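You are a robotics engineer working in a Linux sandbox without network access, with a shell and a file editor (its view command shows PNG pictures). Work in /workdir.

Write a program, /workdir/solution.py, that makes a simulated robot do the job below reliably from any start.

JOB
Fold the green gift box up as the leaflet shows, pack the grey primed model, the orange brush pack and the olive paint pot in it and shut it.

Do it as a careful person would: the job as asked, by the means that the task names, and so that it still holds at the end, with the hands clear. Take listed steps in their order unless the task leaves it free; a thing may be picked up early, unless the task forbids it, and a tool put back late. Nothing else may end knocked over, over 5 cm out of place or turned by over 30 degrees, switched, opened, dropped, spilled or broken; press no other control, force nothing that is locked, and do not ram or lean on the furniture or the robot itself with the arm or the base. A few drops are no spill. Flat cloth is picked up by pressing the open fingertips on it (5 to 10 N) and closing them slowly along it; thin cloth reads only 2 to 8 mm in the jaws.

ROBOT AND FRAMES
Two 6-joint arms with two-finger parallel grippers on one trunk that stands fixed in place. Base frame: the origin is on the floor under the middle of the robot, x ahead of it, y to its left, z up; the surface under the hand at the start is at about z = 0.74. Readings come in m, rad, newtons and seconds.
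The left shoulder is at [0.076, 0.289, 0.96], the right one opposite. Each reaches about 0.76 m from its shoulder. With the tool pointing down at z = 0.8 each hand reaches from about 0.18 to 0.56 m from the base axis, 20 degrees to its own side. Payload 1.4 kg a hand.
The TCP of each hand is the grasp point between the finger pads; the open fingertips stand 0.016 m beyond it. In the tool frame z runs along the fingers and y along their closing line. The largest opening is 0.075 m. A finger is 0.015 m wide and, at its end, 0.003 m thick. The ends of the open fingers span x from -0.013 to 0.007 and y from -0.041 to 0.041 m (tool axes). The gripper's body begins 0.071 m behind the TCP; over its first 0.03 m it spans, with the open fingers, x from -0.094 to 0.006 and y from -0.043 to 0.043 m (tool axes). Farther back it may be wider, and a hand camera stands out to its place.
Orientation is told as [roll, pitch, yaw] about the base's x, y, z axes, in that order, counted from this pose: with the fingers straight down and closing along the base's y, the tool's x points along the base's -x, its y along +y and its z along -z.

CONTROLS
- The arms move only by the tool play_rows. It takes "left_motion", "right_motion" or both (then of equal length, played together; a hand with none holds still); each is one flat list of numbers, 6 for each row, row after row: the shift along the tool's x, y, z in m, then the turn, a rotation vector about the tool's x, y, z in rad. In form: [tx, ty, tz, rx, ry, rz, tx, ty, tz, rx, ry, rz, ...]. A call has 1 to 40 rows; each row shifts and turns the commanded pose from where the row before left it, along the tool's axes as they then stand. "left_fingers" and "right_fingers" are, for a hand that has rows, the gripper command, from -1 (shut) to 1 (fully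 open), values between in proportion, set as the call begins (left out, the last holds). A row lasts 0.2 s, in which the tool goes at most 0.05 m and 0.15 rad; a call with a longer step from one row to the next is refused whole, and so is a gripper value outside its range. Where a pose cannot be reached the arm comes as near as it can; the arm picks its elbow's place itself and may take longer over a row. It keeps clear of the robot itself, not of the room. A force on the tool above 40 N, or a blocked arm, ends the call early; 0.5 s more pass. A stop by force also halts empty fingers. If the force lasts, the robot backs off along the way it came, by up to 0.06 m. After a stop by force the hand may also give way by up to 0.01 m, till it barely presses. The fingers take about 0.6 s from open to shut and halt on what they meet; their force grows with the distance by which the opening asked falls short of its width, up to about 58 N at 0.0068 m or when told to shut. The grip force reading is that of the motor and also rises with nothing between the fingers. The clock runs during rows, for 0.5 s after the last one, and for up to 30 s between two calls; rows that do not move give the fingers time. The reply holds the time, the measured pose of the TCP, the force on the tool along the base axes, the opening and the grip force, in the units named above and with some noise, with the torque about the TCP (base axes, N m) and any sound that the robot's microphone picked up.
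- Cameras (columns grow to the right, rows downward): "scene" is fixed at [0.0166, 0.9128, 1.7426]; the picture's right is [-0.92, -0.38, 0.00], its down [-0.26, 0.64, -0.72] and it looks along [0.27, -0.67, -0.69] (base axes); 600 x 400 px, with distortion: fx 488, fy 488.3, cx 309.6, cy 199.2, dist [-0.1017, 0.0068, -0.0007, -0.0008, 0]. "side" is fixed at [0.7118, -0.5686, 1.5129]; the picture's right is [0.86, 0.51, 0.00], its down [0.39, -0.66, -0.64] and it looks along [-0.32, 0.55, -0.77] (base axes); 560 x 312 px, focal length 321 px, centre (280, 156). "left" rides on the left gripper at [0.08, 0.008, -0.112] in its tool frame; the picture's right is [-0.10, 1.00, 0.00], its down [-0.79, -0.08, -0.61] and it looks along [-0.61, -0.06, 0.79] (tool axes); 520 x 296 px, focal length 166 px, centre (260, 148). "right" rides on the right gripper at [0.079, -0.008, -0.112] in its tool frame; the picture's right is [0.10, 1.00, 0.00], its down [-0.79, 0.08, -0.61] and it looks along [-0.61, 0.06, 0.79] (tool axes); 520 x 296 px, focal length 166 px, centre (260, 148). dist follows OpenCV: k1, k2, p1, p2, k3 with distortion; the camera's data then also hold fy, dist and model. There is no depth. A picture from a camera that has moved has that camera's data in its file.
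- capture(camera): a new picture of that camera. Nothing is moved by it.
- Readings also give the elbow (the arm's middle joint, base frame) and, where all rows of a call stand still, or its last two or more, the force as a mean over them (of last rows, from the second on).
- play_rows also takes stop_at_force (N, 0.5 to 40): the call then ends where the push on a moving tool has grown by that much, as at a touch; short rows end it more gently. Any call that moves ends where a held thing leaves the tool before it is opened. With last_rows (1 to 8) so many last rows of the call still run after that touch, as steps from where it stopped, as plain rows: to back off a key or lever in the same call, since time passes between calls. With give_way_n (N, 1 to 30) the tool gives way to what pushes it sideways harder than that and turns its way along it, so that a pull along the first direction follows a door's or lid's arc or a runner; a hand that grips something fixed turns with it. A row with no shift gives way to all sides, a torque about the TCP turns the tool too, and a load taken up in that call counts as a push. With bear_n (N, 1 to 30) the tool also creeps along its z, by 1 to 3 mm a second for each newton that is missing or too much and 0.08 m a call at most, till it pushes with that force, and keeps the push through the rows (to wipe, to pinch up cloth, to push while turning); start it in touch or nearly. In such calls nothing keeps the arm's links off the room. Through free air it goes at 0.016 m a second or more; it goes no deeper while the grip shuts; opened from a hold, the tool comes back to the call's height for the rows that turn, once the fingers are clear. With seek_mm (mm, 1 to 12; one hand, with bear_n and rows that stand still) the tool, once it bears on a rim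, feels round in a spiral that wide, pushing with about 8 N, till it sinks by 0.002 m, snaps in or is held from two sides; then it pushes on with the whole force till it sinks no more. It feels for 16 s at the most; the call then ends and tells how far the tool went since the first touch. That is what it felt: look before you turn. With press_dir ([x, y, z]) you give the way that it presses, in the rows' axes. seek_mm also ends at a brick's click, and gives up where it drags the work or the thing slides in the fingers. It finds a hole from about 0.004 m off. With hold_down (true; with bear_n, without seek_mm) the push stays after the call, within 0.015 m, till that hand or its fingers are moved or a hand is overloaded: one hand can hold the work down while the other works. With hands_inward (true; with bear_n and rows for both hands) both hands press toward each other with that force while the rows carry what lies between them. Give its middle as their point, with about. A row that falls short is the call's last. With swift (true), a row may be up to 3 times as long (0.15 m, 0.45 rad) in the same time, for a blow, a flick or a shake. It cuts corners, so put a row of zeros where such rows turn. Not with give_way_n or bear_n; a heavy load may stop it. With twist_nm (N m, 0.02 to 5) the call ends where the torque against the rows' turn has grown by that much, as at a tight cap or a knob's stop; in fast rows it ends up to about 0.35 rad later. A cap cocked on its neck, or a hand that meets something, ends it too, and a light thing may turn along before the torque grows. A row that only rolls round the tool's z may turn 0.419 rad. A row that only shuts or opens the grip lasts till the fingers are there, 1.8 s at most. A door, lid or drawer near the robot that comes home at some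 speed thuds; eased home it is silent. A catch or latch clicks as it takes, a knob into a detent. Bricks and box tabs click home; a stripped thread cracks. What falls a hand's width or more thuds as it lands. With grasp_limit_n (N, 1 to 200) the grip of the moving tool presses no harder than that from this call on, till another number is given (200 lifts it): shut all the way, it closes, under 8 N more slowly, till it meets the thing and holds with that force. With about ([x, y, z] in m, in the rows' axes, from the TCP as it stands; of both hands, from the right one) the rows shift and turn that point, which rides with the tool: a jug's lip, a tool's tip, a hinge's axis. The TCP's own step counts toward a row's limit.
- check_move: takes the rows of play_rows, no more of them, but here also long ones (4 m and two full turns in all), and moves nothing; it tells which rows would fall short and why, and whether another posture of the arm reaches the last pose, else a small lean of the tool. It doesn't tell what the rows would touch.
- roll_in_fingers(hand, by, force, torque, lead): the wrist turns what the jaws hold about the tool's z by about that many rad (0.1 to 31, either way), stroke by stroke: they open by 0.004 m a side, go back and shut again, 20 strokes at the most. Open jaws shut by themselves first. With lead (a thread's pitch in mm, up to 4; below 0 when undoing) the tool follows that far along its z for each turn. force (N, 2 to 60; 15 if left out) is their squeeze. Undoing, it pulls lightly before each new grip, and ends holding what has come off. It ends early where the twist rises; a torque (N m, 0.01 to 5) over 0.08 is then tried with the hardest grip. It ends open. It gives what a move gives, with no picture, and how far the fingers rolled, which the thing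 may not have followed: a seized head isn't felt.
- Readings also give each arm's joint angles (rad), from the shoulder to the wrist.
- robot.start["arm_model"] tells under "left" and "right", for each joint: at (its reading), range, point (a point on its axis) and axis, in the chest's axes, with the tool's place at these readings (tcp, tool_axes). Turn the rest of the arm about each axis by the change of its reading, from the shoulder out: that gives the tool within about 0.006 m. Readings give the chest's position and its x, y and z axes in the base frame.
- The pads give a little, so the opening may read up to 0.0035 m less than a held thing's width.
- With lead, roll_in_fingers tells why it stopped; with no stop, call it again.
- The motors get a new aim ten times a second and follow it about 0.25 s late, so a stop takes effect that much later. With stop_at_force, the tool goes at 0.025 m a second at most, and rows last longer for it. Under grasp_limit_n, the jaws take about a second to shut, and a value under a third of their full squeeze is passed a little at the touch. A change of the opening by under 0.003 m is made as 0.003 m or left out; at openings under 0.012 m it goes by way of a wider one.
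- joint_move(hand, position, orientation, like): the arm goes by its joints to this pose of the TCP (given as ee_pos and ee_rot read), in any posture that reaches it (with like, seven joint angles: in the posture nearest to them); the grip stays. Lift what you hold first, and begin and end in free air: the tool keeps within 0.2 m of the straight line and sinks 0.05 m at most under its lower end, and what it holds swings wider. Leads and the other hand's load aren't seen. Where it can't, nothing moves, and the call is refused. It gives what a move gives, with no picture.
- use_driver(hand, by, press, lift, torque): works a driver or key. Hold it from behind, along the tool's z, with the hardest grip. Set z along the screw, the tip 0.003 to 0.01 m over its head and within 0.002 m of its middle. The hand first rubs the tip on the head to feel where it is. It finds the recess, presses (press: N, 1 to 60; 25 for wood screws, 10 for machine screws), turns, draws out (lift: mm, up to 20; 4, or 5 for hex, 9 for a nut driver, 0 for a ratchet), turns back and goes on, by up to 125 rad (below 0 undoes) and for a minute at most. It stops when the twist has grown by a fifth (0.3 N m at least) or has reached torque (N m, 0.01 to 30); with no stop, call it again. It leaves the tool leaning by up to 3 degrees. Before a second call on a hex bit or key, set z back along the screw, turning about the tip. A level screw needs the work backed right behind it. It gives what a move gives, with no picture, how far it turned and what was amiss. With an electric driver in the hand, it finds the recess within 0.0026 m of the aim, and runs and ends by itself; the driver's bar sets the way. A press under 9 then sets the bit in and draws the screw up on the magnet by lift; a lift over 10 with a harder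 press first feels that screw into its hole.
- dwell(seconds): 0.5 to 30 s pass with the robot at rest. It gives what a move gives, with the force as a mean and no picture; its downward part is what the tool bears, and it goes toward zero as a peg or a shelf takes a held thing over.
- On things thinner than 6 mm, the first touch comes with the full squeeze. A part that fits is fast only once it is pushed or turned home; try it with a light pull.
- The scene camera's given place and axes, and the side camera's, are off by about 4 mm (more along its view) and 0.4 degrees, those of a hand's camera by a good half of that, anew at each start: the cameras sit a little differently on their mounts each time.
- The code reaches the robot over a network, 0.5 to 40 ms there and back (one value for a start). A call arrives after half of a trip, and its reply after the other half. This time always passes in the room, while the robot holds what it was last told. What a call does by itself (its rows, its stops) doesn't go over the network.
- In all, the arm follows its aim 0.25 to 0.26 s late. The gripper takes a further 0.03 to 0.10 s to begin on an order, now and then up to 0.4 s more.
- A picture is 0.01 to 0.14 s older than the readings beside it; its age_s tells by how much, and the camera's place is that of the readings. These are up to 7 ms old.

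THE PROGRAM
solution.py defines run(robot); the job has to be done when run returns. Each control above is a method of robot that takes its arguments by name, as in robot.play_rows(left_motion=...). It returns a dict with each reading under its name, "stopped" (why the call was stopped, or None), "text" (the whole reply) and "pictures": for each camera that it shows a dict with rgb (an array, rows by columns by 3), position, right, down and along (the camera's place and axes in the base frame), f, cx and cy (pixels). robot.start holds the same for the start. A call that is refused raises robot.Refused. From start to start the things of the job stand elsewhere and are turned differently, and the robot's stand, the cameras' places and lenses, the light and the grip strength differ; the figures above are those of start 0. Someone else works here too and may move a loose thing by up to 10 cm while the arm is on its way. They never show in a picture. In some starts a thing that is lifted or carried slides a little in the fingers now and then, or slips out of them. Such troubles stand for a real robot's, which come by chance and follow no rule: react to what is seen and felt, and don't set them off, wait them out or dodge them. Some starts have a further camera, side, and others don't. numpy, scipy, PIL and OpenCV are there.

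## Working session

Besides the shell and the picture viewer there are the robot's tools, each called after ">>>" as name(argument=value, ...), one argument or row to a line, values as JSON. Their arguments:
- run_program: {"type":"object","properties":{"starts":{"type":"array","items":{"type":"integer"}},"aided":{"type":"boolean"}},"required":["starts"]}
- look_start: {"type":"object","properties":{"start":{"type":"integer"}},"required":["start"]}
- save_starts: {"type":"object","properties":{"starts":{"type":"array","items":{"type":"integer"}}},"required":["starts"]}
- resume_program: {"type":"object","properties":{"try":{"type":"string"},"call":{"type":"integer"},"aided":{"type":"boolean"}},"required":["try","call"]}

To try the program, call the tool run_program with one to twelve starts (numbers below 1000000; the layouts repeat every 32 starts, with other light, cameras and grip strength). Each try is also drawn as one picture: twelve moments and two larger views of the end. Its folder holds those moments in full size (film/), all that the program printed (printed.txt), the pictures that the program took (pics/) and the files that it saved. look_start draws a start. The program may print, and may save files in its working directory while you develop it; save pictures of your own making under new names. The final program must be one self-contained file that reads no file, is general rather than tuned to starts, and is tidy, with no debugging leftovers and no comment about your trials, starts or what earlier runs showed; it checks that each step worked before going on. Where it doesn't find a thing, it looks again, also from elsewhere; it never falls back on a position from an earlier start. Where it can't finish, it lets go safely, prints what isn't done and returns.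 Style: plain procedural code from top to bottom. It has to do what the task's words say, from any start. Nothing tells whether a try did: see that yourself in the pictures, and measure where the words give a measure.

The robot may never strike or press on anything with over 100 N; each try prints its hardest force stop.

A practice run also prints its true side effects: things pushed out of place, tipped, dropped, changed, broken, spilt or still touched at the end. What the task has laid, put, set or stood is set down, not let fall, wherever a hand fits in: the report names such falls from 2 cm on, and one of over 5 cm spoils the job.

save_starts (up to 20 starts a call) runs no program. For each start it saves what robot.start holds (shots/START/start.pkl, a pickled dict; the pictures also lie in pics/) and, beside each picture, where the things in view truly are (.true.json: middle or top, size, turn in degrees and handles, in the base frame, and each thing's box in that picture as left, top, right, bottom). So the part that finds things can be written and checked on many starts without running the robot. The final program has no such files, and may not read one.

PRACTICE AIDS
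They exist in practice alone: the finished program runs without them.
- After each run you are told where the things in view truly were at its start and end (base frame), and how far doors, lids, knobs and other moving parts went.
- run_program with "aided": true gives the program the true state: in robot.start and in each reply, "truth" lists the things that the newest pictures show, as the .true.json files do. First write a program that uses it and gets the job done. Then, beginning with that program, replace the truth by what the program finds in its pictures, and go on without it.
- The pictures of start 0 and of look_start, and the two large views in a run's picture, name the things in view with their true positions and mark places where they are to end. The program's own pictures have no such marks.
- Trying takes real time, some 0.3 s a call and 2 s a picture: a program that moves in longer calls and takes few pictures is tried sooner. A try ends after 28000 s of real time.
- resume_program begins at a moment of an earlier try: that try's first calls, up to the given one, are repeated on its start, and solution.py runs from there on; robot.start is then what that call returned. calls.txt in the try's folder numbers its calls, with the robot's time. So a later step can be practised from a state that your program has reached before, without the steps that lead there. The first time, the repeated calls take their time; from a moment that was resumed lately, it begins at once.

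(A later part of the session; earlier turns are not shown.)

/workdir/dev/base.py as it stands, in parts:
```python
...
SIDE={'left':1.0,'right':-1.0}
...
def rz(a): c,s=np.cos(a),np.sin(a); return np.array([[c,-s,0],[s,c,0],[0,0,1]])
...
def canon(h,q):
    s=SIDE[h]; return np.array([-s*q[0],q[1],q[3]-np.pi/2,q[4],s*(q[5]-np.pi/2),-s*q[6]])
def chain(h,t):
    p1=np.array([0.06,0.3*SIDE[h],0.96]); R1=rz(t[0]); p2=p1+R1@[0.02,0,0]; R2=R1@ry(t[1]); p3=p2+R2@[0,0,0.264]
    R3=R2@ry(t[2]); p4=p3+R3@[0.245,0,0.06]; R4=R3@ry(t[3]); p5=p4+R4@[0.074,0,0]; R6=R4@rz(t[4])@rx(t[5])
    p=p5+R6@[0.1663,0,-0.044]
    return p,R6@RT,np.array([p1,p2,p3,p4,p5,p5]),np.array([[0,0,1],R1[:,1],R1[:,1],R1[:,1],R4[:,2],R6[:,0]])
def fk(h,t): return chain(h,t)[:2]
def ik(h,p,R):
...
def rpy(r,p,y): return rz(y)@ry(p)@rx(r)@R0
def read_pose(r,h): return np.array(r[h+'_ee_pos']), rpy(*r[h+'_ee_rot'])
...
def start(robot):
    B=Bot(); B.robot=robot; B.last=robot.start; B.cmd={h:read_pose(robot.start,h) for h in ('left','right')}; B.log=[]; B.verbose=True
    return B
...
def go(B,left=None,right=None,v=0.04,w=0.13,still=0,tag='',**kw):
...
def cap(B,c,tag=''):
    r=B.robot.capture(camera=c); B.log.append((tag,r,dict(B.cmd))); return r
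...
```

View /workdir/tmp/a.png

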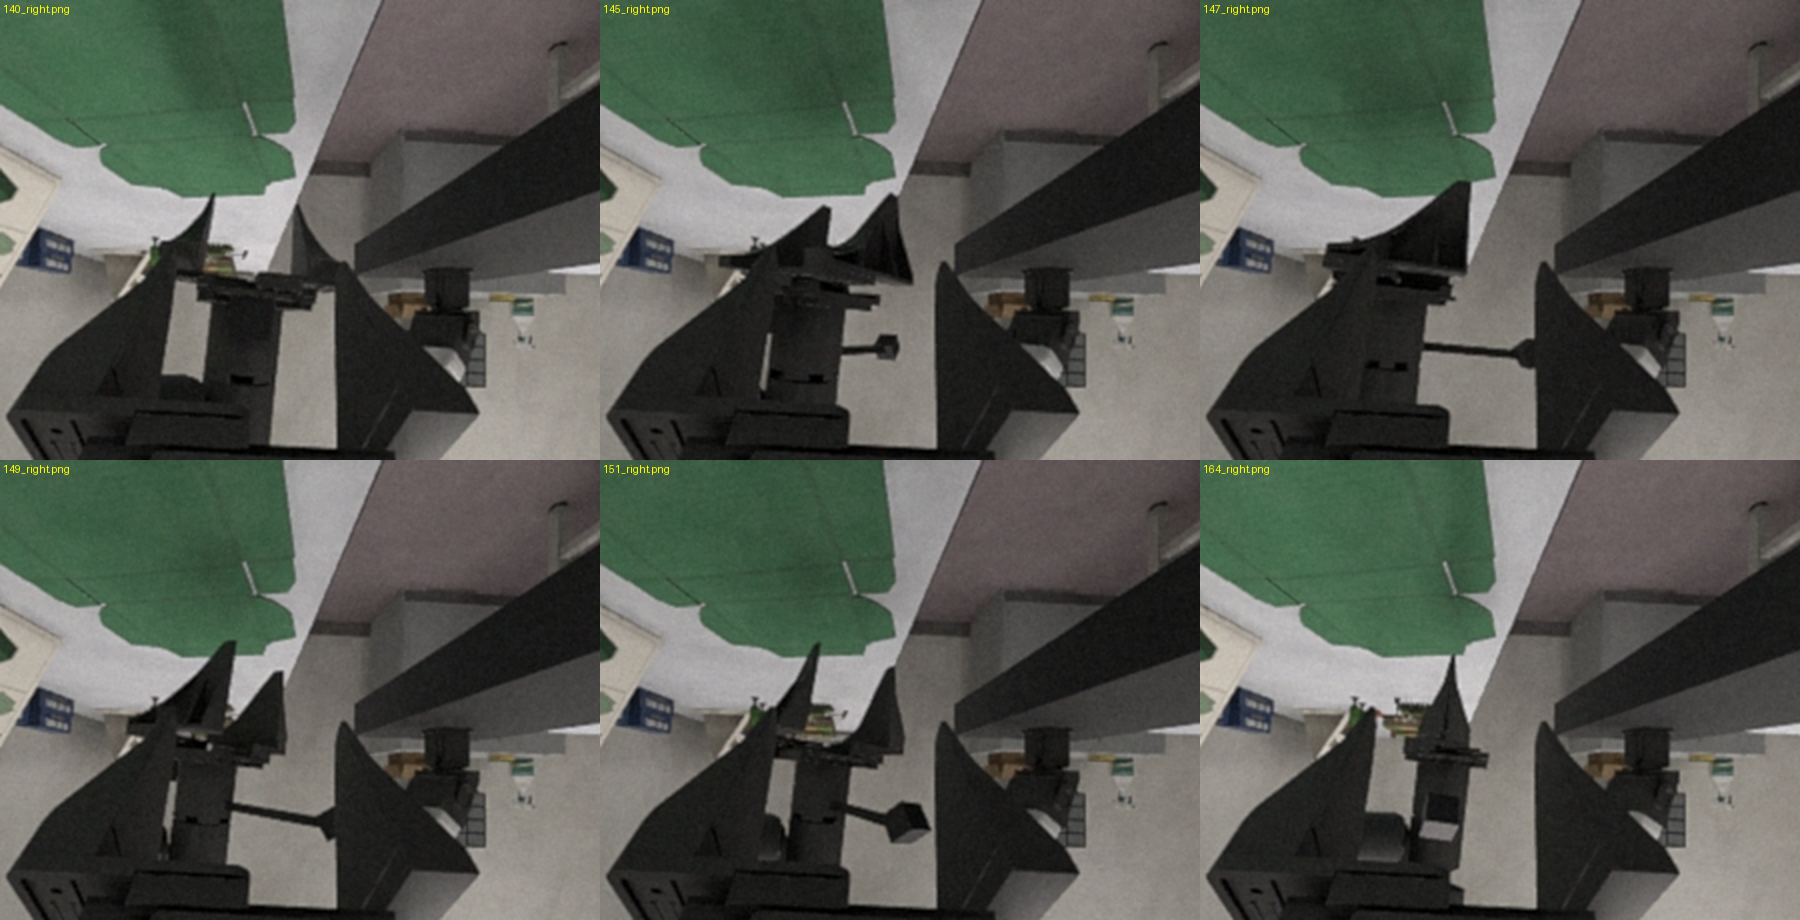

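```bash
cd /workdir; cat > dev/vis.py <<'E'
TOP=0.0028
HALF=np.array([(0,-178),(33,-178),(34,-181),(66,-181),(67,-178),(85,-178),(88,-132),(88,-126),(91,-126),(91,-74),(94,-74),(94,-132),(127,-132),(138,-112),(138,-74),(139.5,-74),(139.5,74),(138,74),(138,111),(127,131),(94,131),(94,76),(90,76),(90,126),(87,126),(87,133),(97,137),(108,148),(118,163),(126,177),(126,247),(87,261),(87,269),(82,269),(70,309),(0,309)])*1e-3
def outline_samples(step=0.005):
    P=[];N=[];I=[]
    for i,(a,b) in enumerate(zip(HALF[:-1],HALF[1:])):
        L=np.linalg.norm(b-a)
        if L<0.008 or (0.089<a[0]<0.095 and abs(a[0]-b[0])<1e-4): continue
        d=(b-a)/L
        for s in np.linspace(0.003,L-0.003,max(1,int(L/step))):
            for m in (1,-1): P.append((a+d*s)*[m,1]); N.append([m*d[1],-d[0]]); I.append(i)
    return np.array(P),np.array(N),np.array(I)
def cam_pose(c): 
    R=np.array([c['right'],c['down'],c['along']],float).T; U,_,V=np.linalg.svd(R)
    return np.array(c['position'],float),U@V
def project(c,Pc):
    z=np.maximum(Pc[...,2],1e-3); x=Pc[...,0]/z; y=Pc[...,1]/z
    if 'dist' in c:
        k1,k2,p1,p2,k3=c['dist']; r=np.minimum(x*x+y*y,1.5); g=1+k1*r+k2*r*r+k3*r**3
        x,y=x*g+2*p1*x*y+p2*(r+2*x*x), y*g+p1*(r+2*y*y)+2*p2*x*y
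    return np.stack([c['f']*x+c['cx']-0.5,c.get('fy',c['f'])*y+c['cy']-0.5],-1)
def sample(im,uv): return cv2.remap(im,uv[...,0].astype(np.float32),uv[...,1].astype(np.float32),cv2.INTER_LINEAR,borderMode=cv2.BORDER_CONSTANT,borderValue=0)
def layers(c):
    im=c['rgb'].astype(np.float32); sm=cv2.GaussianBlur(im,(0,0),0.8)
    green=(sm[...,1]-np.maximum(sm[...,0],sm[...,2]))/(sm[...,1]+15)
    return green,np.ascontiguousarray(0.5*(im[...,0]+im[...,2]))
def find_edges(c,lay,A,Bq,reach):
    green,lum=lay; a=project(c,A); t=project(c,Bq[0])-a; t/=np.linalg.norm(t,axis=1,keepdims=True)+1e-9
    n=np.c_[t[:,1],-t[:,0]]; n*=np.sign(np.sum(n*(project(c,Bq[1])-a),1))[:,None]
    s=np.arange(-reach-4,reach+4.1,0.5); uv=a[:,None]+n[:,None]*s[None,:,None]
    G=sample(green,uv); Lm=sample(lum,uv); k=np.arange(8,len(s)-8)
    grad=(Lm[:,k+2]-Lm[:,k-2])/(Lm[:,k+5]+20)
    ok=(np.maximum(G[:,k-5],G[:,k-8])>0.13)&(G[:,k+6]<0.09)&(Lm[:,k+5]>1.35*Lm[:,k-5])
    sc=grad*ok*(1-0.3*np.abs(s[k])/reach); j=sc.argmax(1); r=np.arange(len(a)); good=(sc[r,j]>0.15)&(A[:,2]>0.03)
    j=k[j]; lo=np.min([Lm[r,j-d] for d in (2,3,4,5)],0); hi=Lm[r,j+5]
    w=np.clip((np.stack([Lm[r,j+d] for d in range(-3,4)],1)-lo[:,None])/(hi-lo+1e-6)[:,None],0,1)
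    off=s[j]+0.5*(3.5-w.sum(1))
    return a+n*off[:,None],n,good
def fit_flat(c,p,R,reaches=(30,20,12,7,4,3,2,2)):
    """p,R: camera in the box frame"""
    P,N,I=outline_samples(); lay=layers(c)
    for reach in reaches:
        z=np.where(np.sum((p[:2]-P)*N,1)>0,0.0,TOP); X=np.c_[P,z]
        f=lambda X,p=p,R=R:(X-p)@R
        q,n,good=find_edges(c,lay,f(X),(f(X+np.c_[-N[:,1],N[:,0],0*z]*1e-3),f(X+np.c_[N,0*z]*1e-3)),reach)
        if good.sum()<12: return None
        for it in range(4):
            res=lambda d:np.sum((project(c,(X[good]-p-d[:3])@(Rot.from_rotvec(d[3:]).as_matrix()@R))-q[good])*n[good],1)
            r=res(np.zeros(6)); J=np.stack([(res(np.eye(6)[i]*1e-5)-r)/1e-5 for i in range(6)],1)
            w=1/(1+(r/max(0.4,reach/4))**2)**2; H=J.T@(J*w[:,None])+np.diag([1e3]*3+[30]*3)*reach
            d=-np.linalg.solve(H,J.T@(w*r)); p=p+d[:3]; R=Rot.from_rotvec(d[3:]).as_matrix()@R
    return dict(p=p,R=R,n=int((np.abs(r)<1).sum()),rms=float(np.sqrt(np.sum(w*r*r)/w.sum())),H=H,r=r,I=I[good],q=q[good],X=X[good],nn=n[good])
E
cat > tmp/cal.py <<'E'
import sys; sys.path.insert(0,'dev')
from base import *
exec(open('dev/vis.py').read())
out={}
acc=[];wt=[]
X,Y=np.meshgrid(np.arange(-.15,.15,.00025),np.arange(-.19,.32,.00025),indexing='ij')
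A=np.zeros(X.shape+(3,),np.float32); W=np.zeros(X.shape,np.float32)
for s in (22,13):
    L=pickle.load(open(f'runs/004_start{s}/log.pkl','rb'))
    b=[t for t in L[0][1]['truth'] if t['name']=='green gift box'][0]; Rb=rz(np.radians(b['yaw'])); pb=np.array(b['centre'])*[1,1,0]+[0,0,0.74]
    for tag,r,cmd in L:
        if 'time' in r: last=r
        if tag=='cal' and r['pictures']:
            h,c=list(r['pictures'].items())[0]; p,R=cam_pose(c)
            f=fit_flat(c,Rb.T@(p-pb),Rb.T@R)
            if f is None or f['n']<50: print(s,h,'fail'); continue
            out.setdefault((s,h),[]).append(dict(f=f,c=c,q=canon(h,last[h+'_joint angles']),pose=read_pose(last,h),pb=pb,Rb=Rb,cmd=cmd[h]))
            Pc=(np.stack([X,Y,0*X+TOP],-1)-f['p'])@f['R']; uv=project(c,Pc); im=sample(c['rgb'].astype(np.float32),uv)
            m=cv2.erode((cv2.blur(c['rgb'],(3,3)).max(-1)>75).astype(np.float32),np.ones((7,7))); m[200:]=0
            d=np.sqrt((X-f['p'][0])**2+(Y-f['p'][1])**2); w=sample(m,uv)*np.exp(-(d/f['p'][2]/0.55)**2)/f['p'][2]**2
            A+=im*w[...,None]; W+=w
for k,v in out.items(): print(k,len(v),'n',[a['f']['n'] for a in v][:8],'rms',np.mean([a['f']['rms'] for a in v]).round(2))
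pickle.dump(out,open('tmp/cal.pkl','wb'))
m=(A/(W[...,None]+1e-12)).clip(0,255).astype(np.uint8)
m=((m[::-1].astype(int)+m)//2).astype(np.uint8)[600:]
m=np.ascontiguousarray(np.clip(m*1.2,0,255).astype(np.uint8))
cv2.imwrite('tmp/ortho2.png',m[...,::-1])
for a in HALF: cv2.circle(m,(int((a[1]+.19)/.00025),int(a[0]/.00025)),2,(255,0,0),-1)
cv2.imwrite('tmp/a.png',m[...,::-1])
E
python3 tmp/cal.py
```

```text
(22, 'left') 24 n [197, 89, 160, 133, 159, 164, 93, 103] rms 0.15
(22, 'right') 24 n [72, 128, 128, 110, 79, 125, 119, 110] rms 0.16
(13, 'left') 24 n [204, 175, 136, 188, 102, 123, 201, 186] rms 0.17
(13, 'right') 24 n [223, 233, 200, 125, 182, 224, 119, 102] rms 0.16
```

View /workdir/tmp/a.png

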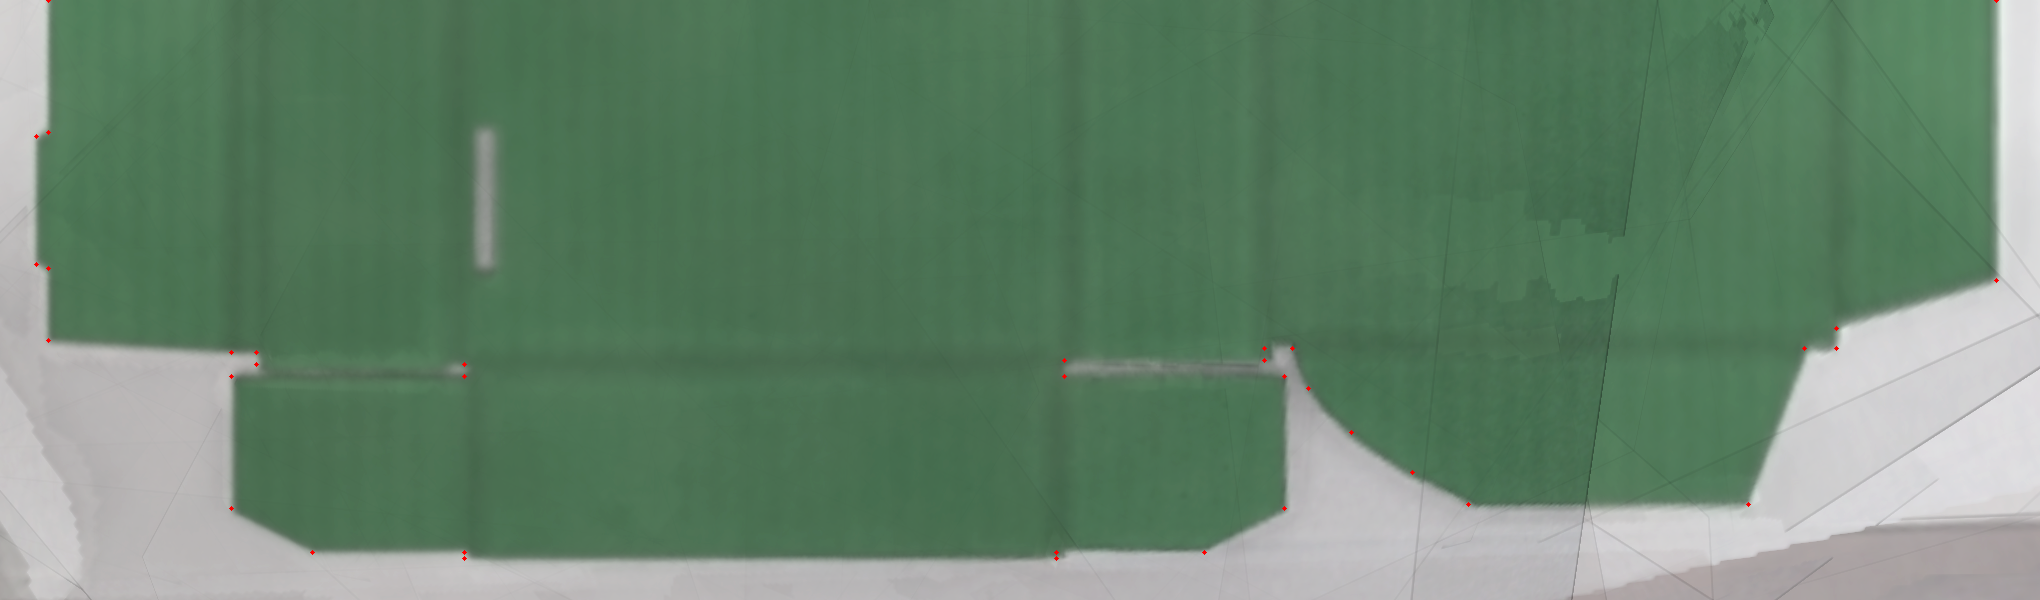

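```bash
cd /workdir; cat > tmp/cal2.py <<'E'
import sys; sys.path.insert(0,'dev')
from base import *
exec(open('dev/vis.py').read())
from scipy.optimize import least_squares
D=pickle.load(open('tmp/cal.pkl','rb'))
def grav(h,t):
    p,R,P,A=chain(h,t)
    ms=[(1.47,1,(P[1]+P[2])/2),(0.98,2,(P[2]+P[3])/2),(0.47,3,(P[3]+P[4])/2),(0.4,4,P[4]+R[:,2]*0.02),(0.5,5,P[4]+R[:,2]*0.085)]
    return np.array([sum(np.cross(c-P[j],[0,0,-9.81*m])@A[j] for m,k,c in ms if k>=j) for j in range(6)])
for (s,h),V in D.items():
    for a in V:
        p,R=a['pose']; pc,Rc=cam_pose(a['c']); a['m']=(R.T@(pc-p),R.T@Rc)
        a['t']=ik(h,p,R)[0]; a['g']=grav(h,a['t'])
    mp=np.mean([a['m'][0] for a in V],0); mR=Rot.from_matrix([a['m'][1] for a in V]).mean().as_matrix()
    print(s,h,'mount',mp,mR.T.round(4).tolist() if s==22 else '')
    E=[];dq=[]
    for a in V:
        Rt=a['Rb']@a['f']['R']@mR.T; pt=a['Rb']@a['f']['p']+a['pb']-Rt@mp
        E.append(np.r_[(pt-a['pose'][0])*1000,np.degrees(Rot.from_matrix(Rt@a['pose'][1].T).as_rotvec())]); dq.append(np.degrees(ik(h,pt,Rt)[0]-a['t']))
    E=np.array(E); print('  err mean',E.mean(0).round(1),'std',E.std(0).round(1),'dq',np.mean(dq,0).round(1),np.std(dq,0).round(1))
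    for mode in ('off','off+flex','off+flex+lash'):
        def res(x):
            o=[]
            for a in V:
                t=a['t']+x[:6]
                if 'flex' in mode: t=t+x[6:12]*a['g']*0.1
                if 'lash' in mode: t=t+x[21:27]*np.tanh(a['g']/0.02)
                p,R=fk(h,t); pc=p+R@(mp+x[12:15]); Rc=R@Rot.from_rotvec(x[15:18]).as_matrix()@mR
                Rb=rz(x[20])@a['Rb']; pb=a['pb']+[x[18],x[19],0]
                Rm=Rb@a['f']['R']; pm=Rb@a['f']['p']+pb
                tip=np.array([0,0,0.016])-mp
                o.append(np.r_[((pm+Rm@mR.T@tip)-(pc+Rc@mR.T@tip))*1000,np.degrees(Rot.from_matrix(Rm@Rc.T).as_rotvec())*2])
            return np.r_[np.ravel(o),x[:6]/0.05,x[6:12]/0.2,x[12:15]/0.003,x[15:18]/0.005,x[18:20]/0.0005,x[20]/0.005,x[21:]/0.02]
        r=least_squares(res,np.zeros(27),loss='soft_l1'); e=r.fun[:6*len(V)].reshape(-1,6)/[1,1,1,2,2,2]; x=r.x
        print('  ',mode,'rms',e.std(0).round(2),'off',np.degrees(x[:6]).round(1),'flex',(x[6:12]*100).round(1),'mnt',(x[12:15]*1000).round(1),np.degrees(x[15:18]).round(1),'lash',np.degrees(x[21:]).round(1))
E
python3 tmp/cal2.py
```

```text
22 left mount [ 0.08    0.0084 -0.1117] [[-0.0986, 0.9951, 0.0009], [-0.7871, -0.0775, -0.6119], [-0.6088, -0.061, 0.7909]]
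  err mean [-1.9 -6.6  0.8 -1.2 -3.4  0.7] std [2.9 2.6 4.7 0.8 0.5 0.3] dq [-1.4 -2.3  3.5 -4.3  1.4 -2. ] [0.4 1.  1.8 1.5 0.5 0.6]
   off rms [1.67 1.12 0.95 0.25 0.25 0.36] off [-0.4 -0.4  1.1 -4.   1.3 -0.8] flex [-0. -0.  0.  0. -0. -0.] mnt [-0.5 -1.7 -2.7] [0.2 0.1 0. ] lash [0. 0. 0. 0. 0. 0.]
   off+flex rms [1.42 1.11 0.76 0.22 0.25 0.34] off [-0.4 -1.8  1.  -3.9  1.2 -0.7] flex [-0.   1.8  1.9 10.  12.9 -0. ] mnt [-0.1 -2.  -0.7] [0. 0. 0.] lash [0. 0. 0. 0. 0. 0.]
   off+flex+lash rms [1.36 1.06 0.76 0.22 0.26 0.35] off [-0.4 -1.5  0.8 -3.9  1.1 -0.7] flex [ 0.   1.8  1.9  6.9 25.   0. ] mnt [-0.1 -1.9 -0.7] [0. 0. 0.] lash [-0.  -0.2  0.1  0.1 -0.2  0. ]
22 right mount [ 0.0791 -0.0077 -0.1122] [[0.0962, 0.9954, 0.0009], [-0.787, 0.0766, -0.6122], [-0.6094, 0.0582, 0.7907]]
  err mean [ 5.7 -7.8 -5.4 -2.3  2.  -0.6] std [2.2 1.9 2.9 0.6 0.4 0.3] dq [-1.3  2.8 -3.9  4.3  0.2 -0.6] [0.5 1.  1.9 1.4 0.5 0.5]
   off rms [1.46 1.16 1.33 0.24 0.4  0.26] off [-0.5  1.2 -0.8  2.6 -0.2  0.7] flex [ 0.  0.  0.  0. -0.  0.] mnt [-2.  -0.  -1.4] [-0.   0.2  0. ] lash [0. 0. 0. 0. 0. 0.]
   off+flex rms [1.42 1.19 1.26 0.19 0.33 0.26] off [-0.5  0.8 -1.5  2.4 -0.2  0.6] flex [ 0.   0.3  3.3 10.2  7.6  0. ] mnt [-2.1  0.  -0.1] [0.  0.2 0. ] lash [0. 0. 0. 0. 0. 0.]
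   off+flex+lash rms [1.39 1.11 1.29 0.2  0.33 0.27] off [-0.5  0.7 -1.1  2.4 -0.1  0.6] flex [ 0.   0.3  2.5  6.9 19.   0. ] mnt [-2.1 -0.1 -0.3] [0.  0.2 0. ] lash [-0.   0.1 -0.2  0.1 -0.1  0. ]
13 left mount [ 0.0803  0.0072 -0.1117] 
  err mean [-0.9 14.8 -3.8 -0.8  4.4  1.8] std [3.3 4.2 4.6 0.9 0.7 0.7] dq [ 2.6  1.4 -2.1  4.3 -3.  -0.2] [0.5 1.3 2.3 1.7 0.5 0.6]
   off rms [2.19 1.88 1.06 0.29 0.24 0.26] off [ 1.8  0.5 -0.4  3.6 -2.5 -1.9] flex [ 0.  0.  0. -0.  0. -0.] mnt [ 2.   3.7 -1.3] [-0.   0.  -0.1] lash [0. 0. 0. 0. 0. 0.]
   off+flex rms [1.76 2.19 0.88 0.29 0.22 0.26] off [ 1.9  1.1 -1.4  3.7 -2.4 -1.9] flex [ 0.  -0.7  0.9 16.3  0.2  0. ] mnt [2.  3.6 0. ] [ 0.1  0.  -0.1] lash [0. 0. 0. 0. 0. 0.]
   off+flex+lash rms [1.76 2.04 0.88 0.3  0.23 0.26] off [ 1.9  0.8 -1.1  3.7 -2.4 -1.9] flex [  0.   -0.6   1.3  12.7 -11.4  -0. ] mnt [2.1 3.6 0.2] [ 0.1  0.  -0.1] lash [-0.   0.1 -0.2  0.2  0.2  0. ]
13 right mount [ 0.0794 -0.0073 -0.1124] 
  err mean [-1.3 -5.2 -3.3 -1.8  0.9 -1.3] std [2.3 2.6 2.7 0.5 0.6 0.3] dq [-0.   1.1 -1.5  2.5 -1.2  1.1] [0.4 0.9 1.7 1.2 0.5 0.4]
   off rms [1.34 1.3  0.83 0.26 0.22 0.31] off [ 0.   1.3 -1.3  2.2 -1.2  1.3] flex [ 0.  0. -0.  0. -0.  0.] mnt [ 4.   0.1 -3.5] [-0.  -0.3  0. ] lash [0. 0. 0. 0. 0. 0.]
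   off+flex rms [1.18 1.33 0.7  0.27 0.22 0.3 ] off [ 0.1  0.5 -0.9  2.  -1.1  1.3] flex [ 0.   0.8 -0.6  9.4 -3.  -0. ] mnt [ 4.  -0.  -2.7] [ 0.  -0.3  0. ] lash [0. 0. 0. 0. 0. 0.]
   off+flex+lash rms [1.14 1.24 0.72 0.24 0.24 0.28] off [ 0.1  0.4 -0.7  1.9 -1.1  1.3] flex [ -0.    0.9  -1.    7.5 -24.6  -0. ] mnt [ 4.  -0.  -2.5] [ 0.1 -0.4  0. ] lash [ 0.   0.1 -0.1  0.2  0.3  0. ]
```

```bash
cd /workdir; cat > tmp/cal3.py <<'E'
exec(open('tmp/cal2.py').read().split("for (s,h),V in D.items():")[0])
for (s,h),V in D.items():
    for k,a in enumerate(V):
        p,R=a['pose']; pc,Rc=cam_pose(a['c']); a['m']=(R.T@(pc-p),R.T@Rc)
        a['t']=ik(h,p,R)[0]; a['g']=grav(h,a['t'])
        p0,Ra=V[k-1]['pose']; t9=ik(h,p0+(p-p0)*0.85,Ra@Rot.from_rotvec(0.85*Rot.from_matrix(Ra.T@R).as_rotvec()).as_matrix())[0]
        a['dir']=np.tanh((a['t']-t9)/0.005)*(k>0); a['tc']=ik(h,*a['cmd'])[0]-a['t']
    mp=np.mean([a['m'][0] for a in V],0); mR=Rot.from_matrix([a['m'][1] for a in V]).mean().as_matrix(); tm=np.mean([a['t'] for a in V],0)
    print(s,h)
    for mode in ('dir','gain','dir gain','tc'):
        def res(x):
            o=[]
            for a in V:
                t=a['t']+x[:6]+x[6:12]*a['g']*0.1
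                if 'dir' in mode: t=t+x[21:27]*a['dir']
                if 'tc' in mode: t=t+x[21:27]*a['tc']*50
                if 'gain' in mode: t=t+x[27:33]*(a['t']-tm)
                p,R=fk(h,t); pc=p+R@(mp+x[12:15]); Rc=R@Rot.from_rotvec(x[15:18]).as_matrix()@mR
                Rb=rz(x[20])@a['Rb']; pb=a['pb']+[x[18],x[19],0]
                Rm=Rb@a['f']['R']; pm=Rb@a['f']['p']+pb
                tip=np.array([0,0,0.016])-mp
                o.append(np.r_[((pm+Rm@mR.T@tip)-(pc+Rc@mR.T@tip))*1000,np.degrees(Rot.from_matrix(Rm@Rc.T).as_rotvec())*2])
            return np.r_[np.ravel(o),x[:6]/0.05,x[6:12]/0.2,x[12:15]/0.003,x[15:18]/0.005,x[18:20]/0.0005,x[20]/0.005,x[21:]/0.02]
        r=least_squares(res,np.zeros(33),loss='soft_l1'); e=r.fun[:6*len(V)].reshape(-1,6)/[1,1,1,2,2,2]; x=r.x
        print('  ',mode,'rms',e.std(0).round(2),'flex',(x[6:12]*100).round(1),'mnt',(x[12:15]*1000).round(1),'dir',np.degrees(x[21:27]).round(2),'gain',(x[27:]*100).round(1))
E
python3 tmp/cal3.py
```

```text
22 left
   dir rms [1.25 1.09 0.74 0.22 0.26 0.33] flex [-0.   1.8  1.8  9.9  5.7 -0. ] mnt [-0.1 -1.9 -1.1] dir [-0.07 -0.12 -0.13 -0.06 -0.09  0.08] gain [0. 0. 0. 0. 0. 0.]
   gain rms [1.35 1.12 0.83 0.23 0.33 0.38] flex [ 0.  -1.   0.2 13.   1.4 -0. ] mnt [-0.  -1.8 -0.9] dir [-0.  0.  0.  0. -0. -0.] gain [ 1.2  1.4 -1.3 -0.5 -0.5 -0.1]
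   dir gain rms [1.18 1.06 0.84 0.23 0.33 0.36] flex [-0.  -1.3  0.3 15.7  0.1  0. ] mnt [ 0.2 -1.4 -1. ] dir [-0.13 -0.06 -0.02 -0.04 -0.09  0.16] gain [ 1.8  1.8 -1.3 -0.2 -0.1 -0.4]
   tc rms [1.43 1.05 0.68 0.21 0.25 0.35] flex [-0.   1.9  2.   9.5 10.1 -0. ] mnt [-0.3 -1.9 -0.6] dir [ 0.05 -0.19 -0.06 -0.08 -0.22  0.13] gain [0. 0. 0. 0. 0. 0.]
22 right
   dir rms [1.23 1.21 1.31 0.21 0.33 0.26] flex [-0.  -0.2  2.6 10.  11.7 -0. ] mnt [-2.2 -0.1 -0.7] dir [-0.13  0.08  0.07 -0.01  0.04  0.02] gain [0. 0. 0. 0. 0. 0.]
   gain rms [1.29 1.15 1.42 0.23 0.33 0.32] flex [-0.   1.6  5.9  9.1  1.1  0. ] mnt [-2.4  0.  -0.4] dir [-0. -0. -0. -0. -0.  0.] gain [-1.6 -0.6  1.2  0.5 -0.5  0.1]
   dir gain rms [1.19 1.14 1.42 0.24 0.33 0.32] flex [-0.   1.5  4.8 11.5  1.8 -0. ] mnt [-2.3 -0.1 -0.5] dir [-0.06  0.07  0.06  0.02  0.03  0.02] gain [-1.3 -0.7  1.1  0.6 -0.6  0. ]
   tc rms [1.36 1.11 0.88 0.22 0.35 0.26] flex [-0.   0.3  0.8 10.7  8.5  0. ] mnt [-2.3 -0.2 -0.2] dir [-0.04  0.06  0.06  0.03  0.01  0.01] gain [0. 0. 0. 0. 0. 0.]
13 left
   dir rms [1.58 1.94 0.9  0.32 0.25 0.29] flex [-0.  -0.6 -0.1 16.9 -3.8 -0. ] mnt [ 2.4  3.7 -0.7] dir [-0.17 -0.07 -0.04  0.   -0.16 -0.08] gain [0. 0. 0. 0. 0. 0.]
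   gain rms [1.34 1.67 0.93 0.32 0.22 0.41] flex [ 0.  -1.2  0.9 11.9 -3.6 -0. ] mnt [ 1.7  3.6 -2.4] dir [ 0. -0. -0.  0.  0.  0.] gain [-2.8 -0.6 -0.3 -0.3 -0.4 -0.4]
   dir gain rms [1.34 1.56 0.92 0.33 0.22 0.42] flex [ 0.  -0.4 -0.2 12.8 -4.3 -0. ] mnt [ 2.   3.7 -2.6] dir [-0.09 -0.06 -0.03 -0.03 -0.08  0.05] gain [-2.5 -0.8 -0.1 -0.2 -0.3 -0.5]
   tc rms [1.59 1.94 0.85 0.29 0.19 0.31] flex [-0.  -0.6  0.2 15.7  2.  -0. ] mnt [ 2.   3.7 -0.4] dir [-1.43 -0.16 -0.18 -0.18  0.08 -0.26] gain [0. 0. 0. 0. 0. 0.]
13 right
   dir rms [1.1  1.23 0.77 0.26 0.21 0.28] flex [ 0.   0.3 -0.6  6.8 -1.5 -0. ] mnt [ 3.9 -0.1 -4.1] dir [-0.13  0.04  0.04 -0.02 -0.06 -0.08] gain [0. 0. 0. 0. 0. 0.]
   gain rms [1.09 1.39 0.88 0.28 0.23 0.3 ] flex [-0.   1.5  3.   3.3 -2.   0. ] mnt [ 3.9 -0.1 -2.8] dir [-0.  0.  0.  0.  0. -0.] gain [-1.1  0.3  1.2 -0.1 -0.3 -0.1]
   dir gain rms [1.07 1.19 0.88 0.29 0.23 0.26] flex [ 0.   1.5  3.4  3.2 -0.7 -0. ] mnt [ 3.8 -0.1 -3.2] dir [-0.15  0.03  0.01 -0.01 -0.05 -0.15] gain [-0.1  0.2  1.3  0.  -0.2  0.2]
   tc rms [1.18 1.25 0.65 0.28 0.22 0.29] flex [ 0.   0.7 -0.   7.9 -6.7  0. ] mnt [ 4.   0.  -2.8] dir [-0.31  0.05 -0.06 -0.2  -0.44 -0.07] gain [0. 0. 0. 0. 0. 0.]
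```

```bash
cd /workdir; cat > dev/cal.py <<'E'
from scipy.optimize import least_squares
TABLE=0.74
FLEX=np.array([0,0.0008,0.0012,0.010,0.008,0])
def grav(h,t):
    p,R,P,A=chain(h,t)
    C=np.array([(P[1]+P[2])/2,(P[2]+P[3])/2,(P[3]+P[4])/2,P[4]+R[:,2]*0.02,P[4]+R[:,2]*0.085]); m=np.array([1.47,0.98,0.47,0.4,0.5])*9.81
    g=np.zeros(6)
    for j in range(1,6):
        d=m[j-1:]@(C[j-1:]-P[j]); g[j]=d[0]*A[j][1]-d[1]*A[j][0]
    return g
def to_true(B,h,p,R):
    t=ik(h,p,R)[0]; return fk(h,t+B.off[h]+FLEX*grav(h,t))
def to_read(B,h,p,R):
    t=ik(h,p,R)[0]-B.off[h]; return fk(h,t-FLEX*grav(h,t))
def true_now(B,h): return to_true(B,h,*read_pose(B.last,h))
def truth(r):
    d={t['name'].replace('green gift box','').strip() or 'box':t for t in r.get('truth',[])}; return d
def solve_cal(B,obs,box):
    def res(x):
        o=[]; Rb=rz(x[2]); pb=np.array([x[0],x[1],TABLE])
        for a in obs:
            k=3 if a['h']=='left' else 15
            p,R=fk(a['h'],a['t']+x[k:k+6]); pc=p+R@(a['m'][0]+x[k+6:k+9]); Rc=R@Rot.from_rotvec(x[k+9:k+12]).as_matrix()@a['m'][1]
            o.append(a['W']@np.r_[Rb.T@(pc-pb)-a['p'],Rot.from_matrix(Rb.T@Rc@a['R'].T).as_rotvec()])
        pr=np.array([0.035]*6+[0.002]*3+[0.004]*3)
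        return np.r_[np.ravel(o),x[3:15]/pr,x[15:]/pr]
    r=least_squares(res,np.r_[box,np.zeros(24)],loss='soft_l1',x_scale=0.01); x=r.x
    B.off={'left':x[3:9],'right':x[15:21]}; B.mount={'left':x[9:15],'right':x[21:27]}; B.box=x[:3]
    print('cal',x[:3],np.degrees(x[2]).round(1),'L',np.degrees(x[3:9]).round(1),(x[9:12]*1e3).round(1),'R',np.degrees(x[15:21]).round(1),(x[21:24]*1e3).round(1),'cost',round(r.cost,1))
def observe_flat(B,h,box):
    c=cap(B,h,'cal')['pictures'][h]; p,R=read_pose(B.last,h); pc,Rc=cam_pose(c); Rb=rz(box[2]); pb=np.array([box[0],box[1],TABLE])
    f=fit_flat(c,Rb.T@(pc-pb),Rb.T@Rc)
    if f is None or f['n']<50: return None
    t=ik(h,p,R)[0]; C=np.linalg.inv(f['H'])*0.5**2+np.diag([0.0008**2]*3+[0.003**2]*3)
    return dict(h=h,t=t+FLEX*grav(h,t),m=(R.T@(pc-p),R.T@Rc),p=f['p'],R=f['R'],W=np.linalg.cholesky(np.linalg.inv(C)).T)
def quick_cal(B):
    b=truth(B.robot.start)['box']; box=np.r_[b['centre'][:2],np.radians(b['yaw'])]; obs=[]; B.verbose=False
    for h,o in (('left','right'),('right','left')):
        s=SIDE[h]; go(B,**{o:([0.25,-0.36*s,0.96],rpy(0,0,0))})
        for d,a in (((-.04,.06,.15),(-.3,-.2,0)),((0,0,.08),(-.5,-.3,-1.2)),((.05,.02,.1),(-.4,-.5,0.3)),((-.08,0.02,.08),(-.2,0,0.6)),((-.03,0.08,.07),(-.6,0,-0.6))):
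            if go(B,**{h:(np.array([box[0]+d[0],box[1]+d[1]*s-0.03*(s<0),TABLE+d[2]]),rpy(a[0]*s,a[1],a[2]*s))},still=2) is None: continue
            a=observe_flat(B,h,box)
            if a: obs.append(a)
        go(B,**{h:([0.28,0.28*s,0.92],rpy(0,0,0))})
    solve_cal(B,obs,box); B.verbose=True
def dump(B,name='state.pkl'): pickle.dump({k:v for k,v in B.__dict__.items() if k not in('robot','log','last')},open(name,'wb'))
def load(robot,path):
    B=start(robot); B.__dict__.update(pickle.load(open(path,'rb'))); return B
def bx(B,p): return rz(B.box[2])@np.array(p,float)+[B.box[0],B.box[1],TABLE]
def unbx(B,p): return rz(B.box[2]).T@(np.array(p,float)-[B.box[0],B.box[1],TABLE])
def tool(z,x):
    z=np.array(z,float); z/=np.linalg.norm(z); x=np.array(x,float); x-=z*(x@z); x/=np.linalg.norm(x); return np.c_[x,np.cross(z,x),z]
def at(B,h,p,R,tip=(0,0,0.016)):
    """pose (read frame) that puts the tool point tip at box point p; R in the box frame"""
    Rw=rz(B.box[2])@R; return to_read(B,h,bx(B,p)-Rw@np.array(tip),Rw)
def tip_now(B,h,tip=(0,0,0.016)):
    p,R=true_now(B,h); return unbx(B,p+R@np.array(tip))
SHORT={'left side':'LS','right side':'RS','left front ear':'LF','right front ear':'RF','left back ear':'LB','right back ear':'RB','front wall':'FW','wall top':'WT','inner wall':'IW','back wall':'BW','lid':'LID','left lid wing':'LW','right lid wing':'RW','lid flap':'FL'}
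def tr(B,*cams):
    d={}
    for c in cams or ('side',): d.update(truth(cap(B,c,'tr')))
    s=' '.join(f"{v}={d[k]['now']:.0f}" for k,v in SHORT.items() if k in d and abs(d[k]['now'])>0.5)
    if 'box' in d: s+=f" box={(unbx(B,d['box']['centre'])*1e3).round(0)} yaw={d['box']['yaw']} tilt={d['box'].get('tilt')}"
    return s
def mv(B,h,p,R,tip=(0,0,0.016),f=None,look=None,tag='',**kw):
    if f is not None: kw[h+'_fingers']=f
    B.verbose=False; r=go(B,**{h:at(B,h,p,R,tip)},**kw)
    if r is None: return
    ex={k:v for k,v in r.items() if 'reach' in k or 'sound' in k or 'hear' in k}
    print(f"{tag} {h[0]} cmd={(np.array(p)*1e3).round(1)} tip={(tip_now(B,h,tip)*1e3).round(1)} F={(rz(B.box[2]).T@r[h+'_contact_force']).round(0)} w={r[h+'_gripper_width']*1e3:.0f}",r['stopped'] or '',ex or '',tr(B,*look) if look else '')
    return r
E
cat > dev/e3.py <<'E'
def run(robot):
    B=start(robot); quick_cal(B); dump(B)
E
cat > dev/mk.sh <<'E'
cd /workdir; cat dev/base.py dev/vis.py dev/cal.py dev/$1.py > solution.py; python3 -c "import ast;ast.parse(open('solution.py').read())"
E
sh dev/mk.sh e3
```

```text
(no output)
```

>>> run_program(
  starts=[22],
  aided=true,
)

```text
start 22: the program ran to its end; ended at 34 s after 24 calls; force stops 0; side effects: none; picture: runs/005_start22/film.png
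truly, at the start (base frame, m): green gift box middle [0.38, 0.076, 0.741], turned 2.0 degrees; grey primed model middle [0.477, -0.145, 0.757], turned -62.0 degrees; green gift box inside top [0.38, 0.078, 0.743], turned 2.0 degrees; orange brush pack middle [0.321, -0.212, 0.75], turned 0.0 degrees; olive paint pot middle [0.309, -0.15, 0.756], turned -64.0 degrees; green gift box left side middle [0.264, 0.073, 0.741], turned to 0.0 degrees (shut 90.0, open 0.0); green gift box left back ear middle [0.261, 0.173, 0.741], turned to 0.0 degrees (shut 90.0, open 0.0); green gift box back wall middle [0.377, 0.177, 0.741], turned to -0.0 degrees (shut 90.0, open 0.0); green gift box inner wall middle [0.384, -0.081, 0.741], turned to -0.0 degrees (shut 90.0, open 0.0); green gift box wall top middle [0.383, -0.053, 0.741], turned to -0.0 degrees (shut 90.0, open 0.0); green gift box left front ear middle [0.267, -0.03, 0.741], turned to -0.0 degrees (shut 90.0, open 0.0); green gift box front wall middle [0.383, -0.025, 0.741], turned to -0.0 degrees (shut 90.0, open 0.0); green gift box left lid wing middle [0.268, 0.273, 0.741], turned to 0.0 degrees (shut 90.0, open 0.0); green gift box lid middle [0.374, 0.273, 0.741], turned to 0.0 degrees (shut 90.0, open 0.0); green gift box right side middle [0.496, 0.079, 0.741], turned to 0.0 degrees (shut 90.0, open 0.0); green gift box right back ear middle [0.493, 0.18, 0.741], turned to 0.0 degrees (shut 90.0, open 0.0)
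truly, at the end (base frame, m): green gift box middle [0.38, 0.076, 0.741], turned 2.0 degrees; grey primed model middle [0.477, -0.145, 0.757], turned -62.0 degrees; green gift box inside top [0.38, 0.078, 0.743], turned 2.0 degrees; orange brush pack middle [0.321, -0.212, 0.75], turned 0.0 degrees; olive paint pot middle [0.309, -0.15, 0.756], turned -64.0 degrees; green gift box left lid wing middle [0.268, 0.273, 0.741], turned to 0.0 degrees (shut 90.0, open 0.0); green gift box lid flap middle [0.371, 0.365, 0.741], turned to 0.0 degrees (shut 90.0, open 0.0); green gift box lid middle [0.374, 0.273, 0.741], turned to 0.0 degrees (shut 90.0, open 0.0); green gift box inner wall middle [0.384, -0.081, 0.741], turned to -0.0 degrees (shut 90.0, open 0.0); green gift box left back ear middle [0.261, 0.173, 0.741], turned to 0.0 degrees (shut 90.0, open 0.0); green gift box wall top middle [0.383, -0.053, 0.741], turned to -0.0 degrees (shut 90.0, open 0.0); green gift box left front ear middle [0.267, -0.03, 0.741], turned to -0.0 degrees (shut 90.0, open 0.0); green gift box back wall middle [0.377, 0.177, 0.741], turned to -0.0 degrees (shut 90.0, open 0.0); green gift box front wall middle [0.383, -0.025, 0.741], turned to -0.0 degrees (shut 90.0, open 0.0); green gift box right lid wing middle [0.48, 0.279, 0.741], turned to 0.0 degrees (shut 90.0, open 0.0); blue box lid middle [0.436, -0.545, 0.757], turned -90.0 degrees
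truly, parts that move: green gift box left side turns from 90 (shut) to 0 (open) degrees: 0 at the start, 0 to 0 on the way, 0 at the end; green gift box left back ear turns from 90 (shut) to 0 (open) degrees: 0 at the start, 0 to 0 on the way, 0 at the end; green gift box back wall turns from 90 (shut) to 0 (open) degrees: -0 at the start, -0 to -0 on the way, -0 at the end; green gift box inner wall turns from 90 (shut) to 0 (open) degrees: -0 at the start, -0 to -0 on the way, -0 at the end; green gift box wall top turns from 90 (shut) to 0 (open) degrees: -0 at the start, -0 to -0 on the way, -0 at the end; green gift box left front ear turns from 90 (shut) to 0 (open) degrees: -0 at the start, -0 to -0 on the way, -0 at the end; green gift box front wall turns from 90 (shut) to 0 (open) degrees: -0 at the start, -0 to -0 on the way, -0 at the end; green gift box left lid wing turns from 90 (shut) to 0 (open) degrees: 0 at the start, 0 to 0 on the way, 0 at the end
cal [ 0.3821  0.0636 -0.014 ] -0.8 L [-2.3 -0.8  0.5 -3.8  1.1 -0.3] [-0.6 -1.6 -1.3] R [-2.3 -0.2  0.4  1.8 -0.   1.1] [-1.9  1.2 -0.9] cost 20.2
```

```bash
cd /workdir; cat > dev/e4.py <<'E'
def run(robot):
    B=load(robot,'/workdir/runs/005_start22/state.pkl')
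    Rr=tool((0.15,0.3,-1),(-1,-0.6,0))
    mv(B,'right',(0,0,0.04),Rr,f=-1)
    for z in (0.008,0.004,0.0,-0.006): mv(B,'right',(0,0,z),Rr,still=1)
    a=np.radians(55); Rl=tool((0,-np.sin(a),-np.cos(a)),(-1,0,0)); T=(-0.002,0.0385,0.016)
    mv(B,'left',(0,0.325,0.06),Rl,T)
    for z in (0.01,0.003,0.0,-0.003): mv(B,'left',(0,0.325,z),Rl,T,still=1)
    for y in (0.312,0.306,0.300,0.294,0.285): mv(B,'left',(0,y,-0.003),Rl,T,v=0.003,look=('left','scene'))
    for y,z in ((0.28,0.01),(0.27,0.02),(0.262,0.025)): mv(B,'left',(0,y,z),Rl,T,v=0.005,look=('left','scene'))
    mv(B,'left',(0,0.33,0.03),Rl,T,v=0.01,look=('left','scene'))
    for i in range(2): robot.dwell(seconds=5); print(tr(B,'left','scene'))
    dump(B)
E
sh dev/mk.sh e4
```

```text
(no output)
```

>>> resume_program(
  try="005_start22",
  call=24,
  aided=true,
)

```text
start 22: the program ran to its end; ended at 65 s after 39 calls; force stops 0; side effects: gift is still touched; picture: runs/006_start22/film.png
truly, at the start (base frame, m): green gift box middle [0.38, 0.076, 0.741], turned 2.0 degrees; grey primed model middle [0.477, -0.145, 0.757], turned -62.0 degrees; green gift box inside top [0.38, 0.078, 0.743], turned 2.0 degrees; orange brush pack middle [0.321, -0.212, 0.75], turned 0.0 degrees; olive paint pot middle [0.309, -0.15, 0.756], turned -64.0 degrees; green gift box left side middle [0.264, 0.073, 0.741], turned to 0.0 degrees (shut 90.0, open 0.0); green gift box left back ear middle [0.261, 0.173, 0.741], turned to 0.0 degrees (shut 90.0, open 0.0); green gift box back wall middle [0.377, 0.177, 0.741], turned to -0.0 degrees (shut 90.0, open 0.0); green gift box inner wall middle [0.384, -0.081, 0.741], turned to -0.0 degrees (shut 90.0, open 0.0); green gift box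 wall top middle [0.383, -0.053, 0.741], turned to -0.0 degrees (shut 90.0, open 0.0); green gift box left front ear middle [0.267, -0.03, 0.741], turned to -0.0 degrees (shut 90.0, open 0.0); green gift box front wall middle [0.383, -0.025, 0.741], turned to -0.0 degrees (shut 90.0, open 0.0); green gift box left lid wing middle [0.268, 0.273, 0.741], turned to 0.0 degrees (shut 90.0, open 0.0); green gift box lid middle [0.374, 0.273, 0.741], turned to 0.0 degrees (shut 90.0, open 0.0); green gift box right side middle [0.496, 0.079, 0.741], turned to 0.0 degrees (shut 90.0, open 0.0); green gift box right back ear middle [0.493, 0.18, 0.741], turned to 0.0 degrees (shut 90.0, open 0.0)
truly, at the end (base frame, m): green gift box middle [0.381, 0.059, 0.741], turned 2.0 degrees; grey primed model middle [0.477, -0.145, 0.757], turned -62.0 degrees; green gift box inside top [0.381, 0.061, 0.743], turned 2.0 degrees; orange brush pack middle [0.321, -0.212, 0.75], turned 0.0 degrees; olive paint pot middle [0.309, -0.15, 0.756], turned -64.0 degrees; green gift box lid flap middle [0.372, 0.348, 0.742], turned to -0.0 degrees (shut 90.0, open 0.0); green gift box back wall middle [0.378, 0.16, 0.741], turned to 0.0 degrees (shut 90.0, open 0.0); green gift box lid middle [0.375, 0.256, 0.742], turned to 0.0 degrees (shut 90.0, open 0.0); green gift box front wall middle [0.384, -0.042, 0.741], turned to -0.0 degrees (shut 90.0, open 0.0); green gift box right side middle [0.497, 0.063, 0.742], turned to 0.0 degrees (shut 90.0, open 0.0); green gift box left side middle [0.265, 0.056, 0.742], turned to 0.0 degrees (shut 90.0, open 0.0); green gift box left lid wing middle [0.269, 0.256, 0.742], turned to 0.0 degrees (shut 90.0, open 0.0); green gift box wall top middle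 [0.385, -0.07, 0.741], turned to 0.0 degrees (shut 90.0, open 0.0); green gift box right lid wing middle [0.481, 0.263, 0.742], turned to 0.0 degrees (shut 90.0, open 0.0); green gift box right back ear middle [0.494, 0.163, 0.742], turned to 0.0 degrees (shut 90.0, open 0.0); green gift box left back ear middle [0.262, 0.156, 0.742], turned to 0.0 degrees (shut 90.0, open 0.0)
truly, parts that move: green gift box left side turns from 90 (shut) to 0 (open) degrees: 0 at the start, 0 to 0 on the way, 0 at the end; green gift box left back ear turns from 90 (shut) to 0 (open) degrees: 0 at the start, 0 to 0 on the way, 0 at the end; green gift box back wall turns from 90 (shut) to 0 (open) degrees: -0 at the start, -0 to -0 on the way, 0 at the end; green gift box inner wall turns from 90 (shut) to 0 (open) degrees: -0 at the start, -0 to -0 on the way, -0 at the end; green gift box wall top turns from 90 (shut) to 0 (open) degrees: -0 at the start, -0 to -0 on the way, 0 at the end; green gift box left front ear turns from 90 (shut) to 0 (open) degrees: -0 at the start, -0 to -0 on the way, 0 at the end; green gift box front wall turns from 90 (shut) to 0 (open) degrees: -0 at the start, -0 to -0 on the way, -0 at the end; green gift box left lid wing turns from 90 (shut) to 0 (open) degrees: 0 at the start, 0 to 0 on the way, 0 at the end
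 r cmd=[ 0.  0. 40.] tip=[ 0.8 -2.7 40.5] F=[1. 1. 0.] w=0   
 r cmd=[0. 0. 8.] tip=[ 1.8 -2.1  7.1] F=[1. 0. 0.] w=0   
 r cmd=[0. 0. 4.] tip=[ 1.7 -1.5  5.3] F=[-1. -2.  0.] w=0   
 r cmd=[0. 0. 0.] tip=[ 1.6 -1.3  3.8] F=[-1.  0.  2.] w=0   
 r cmd=[ 0.  0. -6.] tip=[ 1.4 -0.8  3.2] F=[-1. -2.  4.] w=0   
UNREACHABLE  left [0.3763 0.3865 0.8527] (array([ 0.5672,  1.0127, -0.3472,  1.6069, -0.7996,  0.8124]), np.float64(-0.07087493550421553))
 l cmd=[  0. 325.  10.] tip=[ -1.2 323.7  12.7] F=[-2. -2.  1.] w=75   
 l cmd=[  0. 325.   3.] tip=[ -1.8 323.5   5.8] F=[-0. -1.  0.] w=75   
 l cmd=[  0. 325.   0.] tip=[ -1.5 323.8   2.1] F=[-2. -1. -0.] w=75   
 l cmd=[  0. 325.  -3.] tip=[ -1.7 323.5  -0.4] F=[-1. -2.  1.] w=75   
 l cmd=[  0. 312.  -3.] tip=[ -0.1 318.6  -0.8] F=[1. 4. 2.] w=75    box=[-2. 12.  1.] yaw=2.0 tilt=0
 l cmd=[  0. 306.  -3.] tip=[  1.1 313.   -0.4] F=[2. 5. 1.] w=75    box=[-2. 12.  1.] yaw=2.0 tilt=0
 l cmd=[  0. 300.  -3.] tip=[  0.8 310.4  -0.3] F=[-2.  3.  1.] w=75    box=[-2. 12.  1.] yaw=2.0 tilt=0
 l cmd=[  0. 294.  -3.] tip=[  1.5 306.8  -0.5] F=[1. 4. 2.] w=75    box=[-2.  8.  1.] yaw=2.0 tilt=0
 l cmd=[  0. 285.  -3.] tip=[  1.2 298.3  -0.5] F=[1. 5. 2.] w=75    box=[-1.  0.  2.] yaw=2.0 tilt=0
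 l cmd=[  0. 280.  10.] tip=[  1.2 282.8   5.6] F=[ 2.  1. -1.] w=75    box=[-1. -5.  1.] yaw=2.0 tilt=0
 l cmd=[  0. 270.  20.] tip=[ -0.7 270.6  17.1] F=[-4. -2.  0.] w=75    box=[-1. -5.  2.] yaw=2.0 tilt=0
 l cmd=[  0. 262.  25.] tip=[ -1.2 263.6  21.6] F=[-2. -2. -0.] w=75    box=[-1. -5.  2.] yaw=2.0 tilt=0
UNREACHABLE  left [0.3762 0.3914 0.8227] (array([ 0.5772,  1.0862, -0.3608,  1.5549, -0.7936,  0.8236]), np.float64(-0.01885131773462545))
 box=[-1. -5.  1.] yaw=2.0 tilt=0
 box=[-1. -5.  1.] yaw=2.0 tilt=0
```

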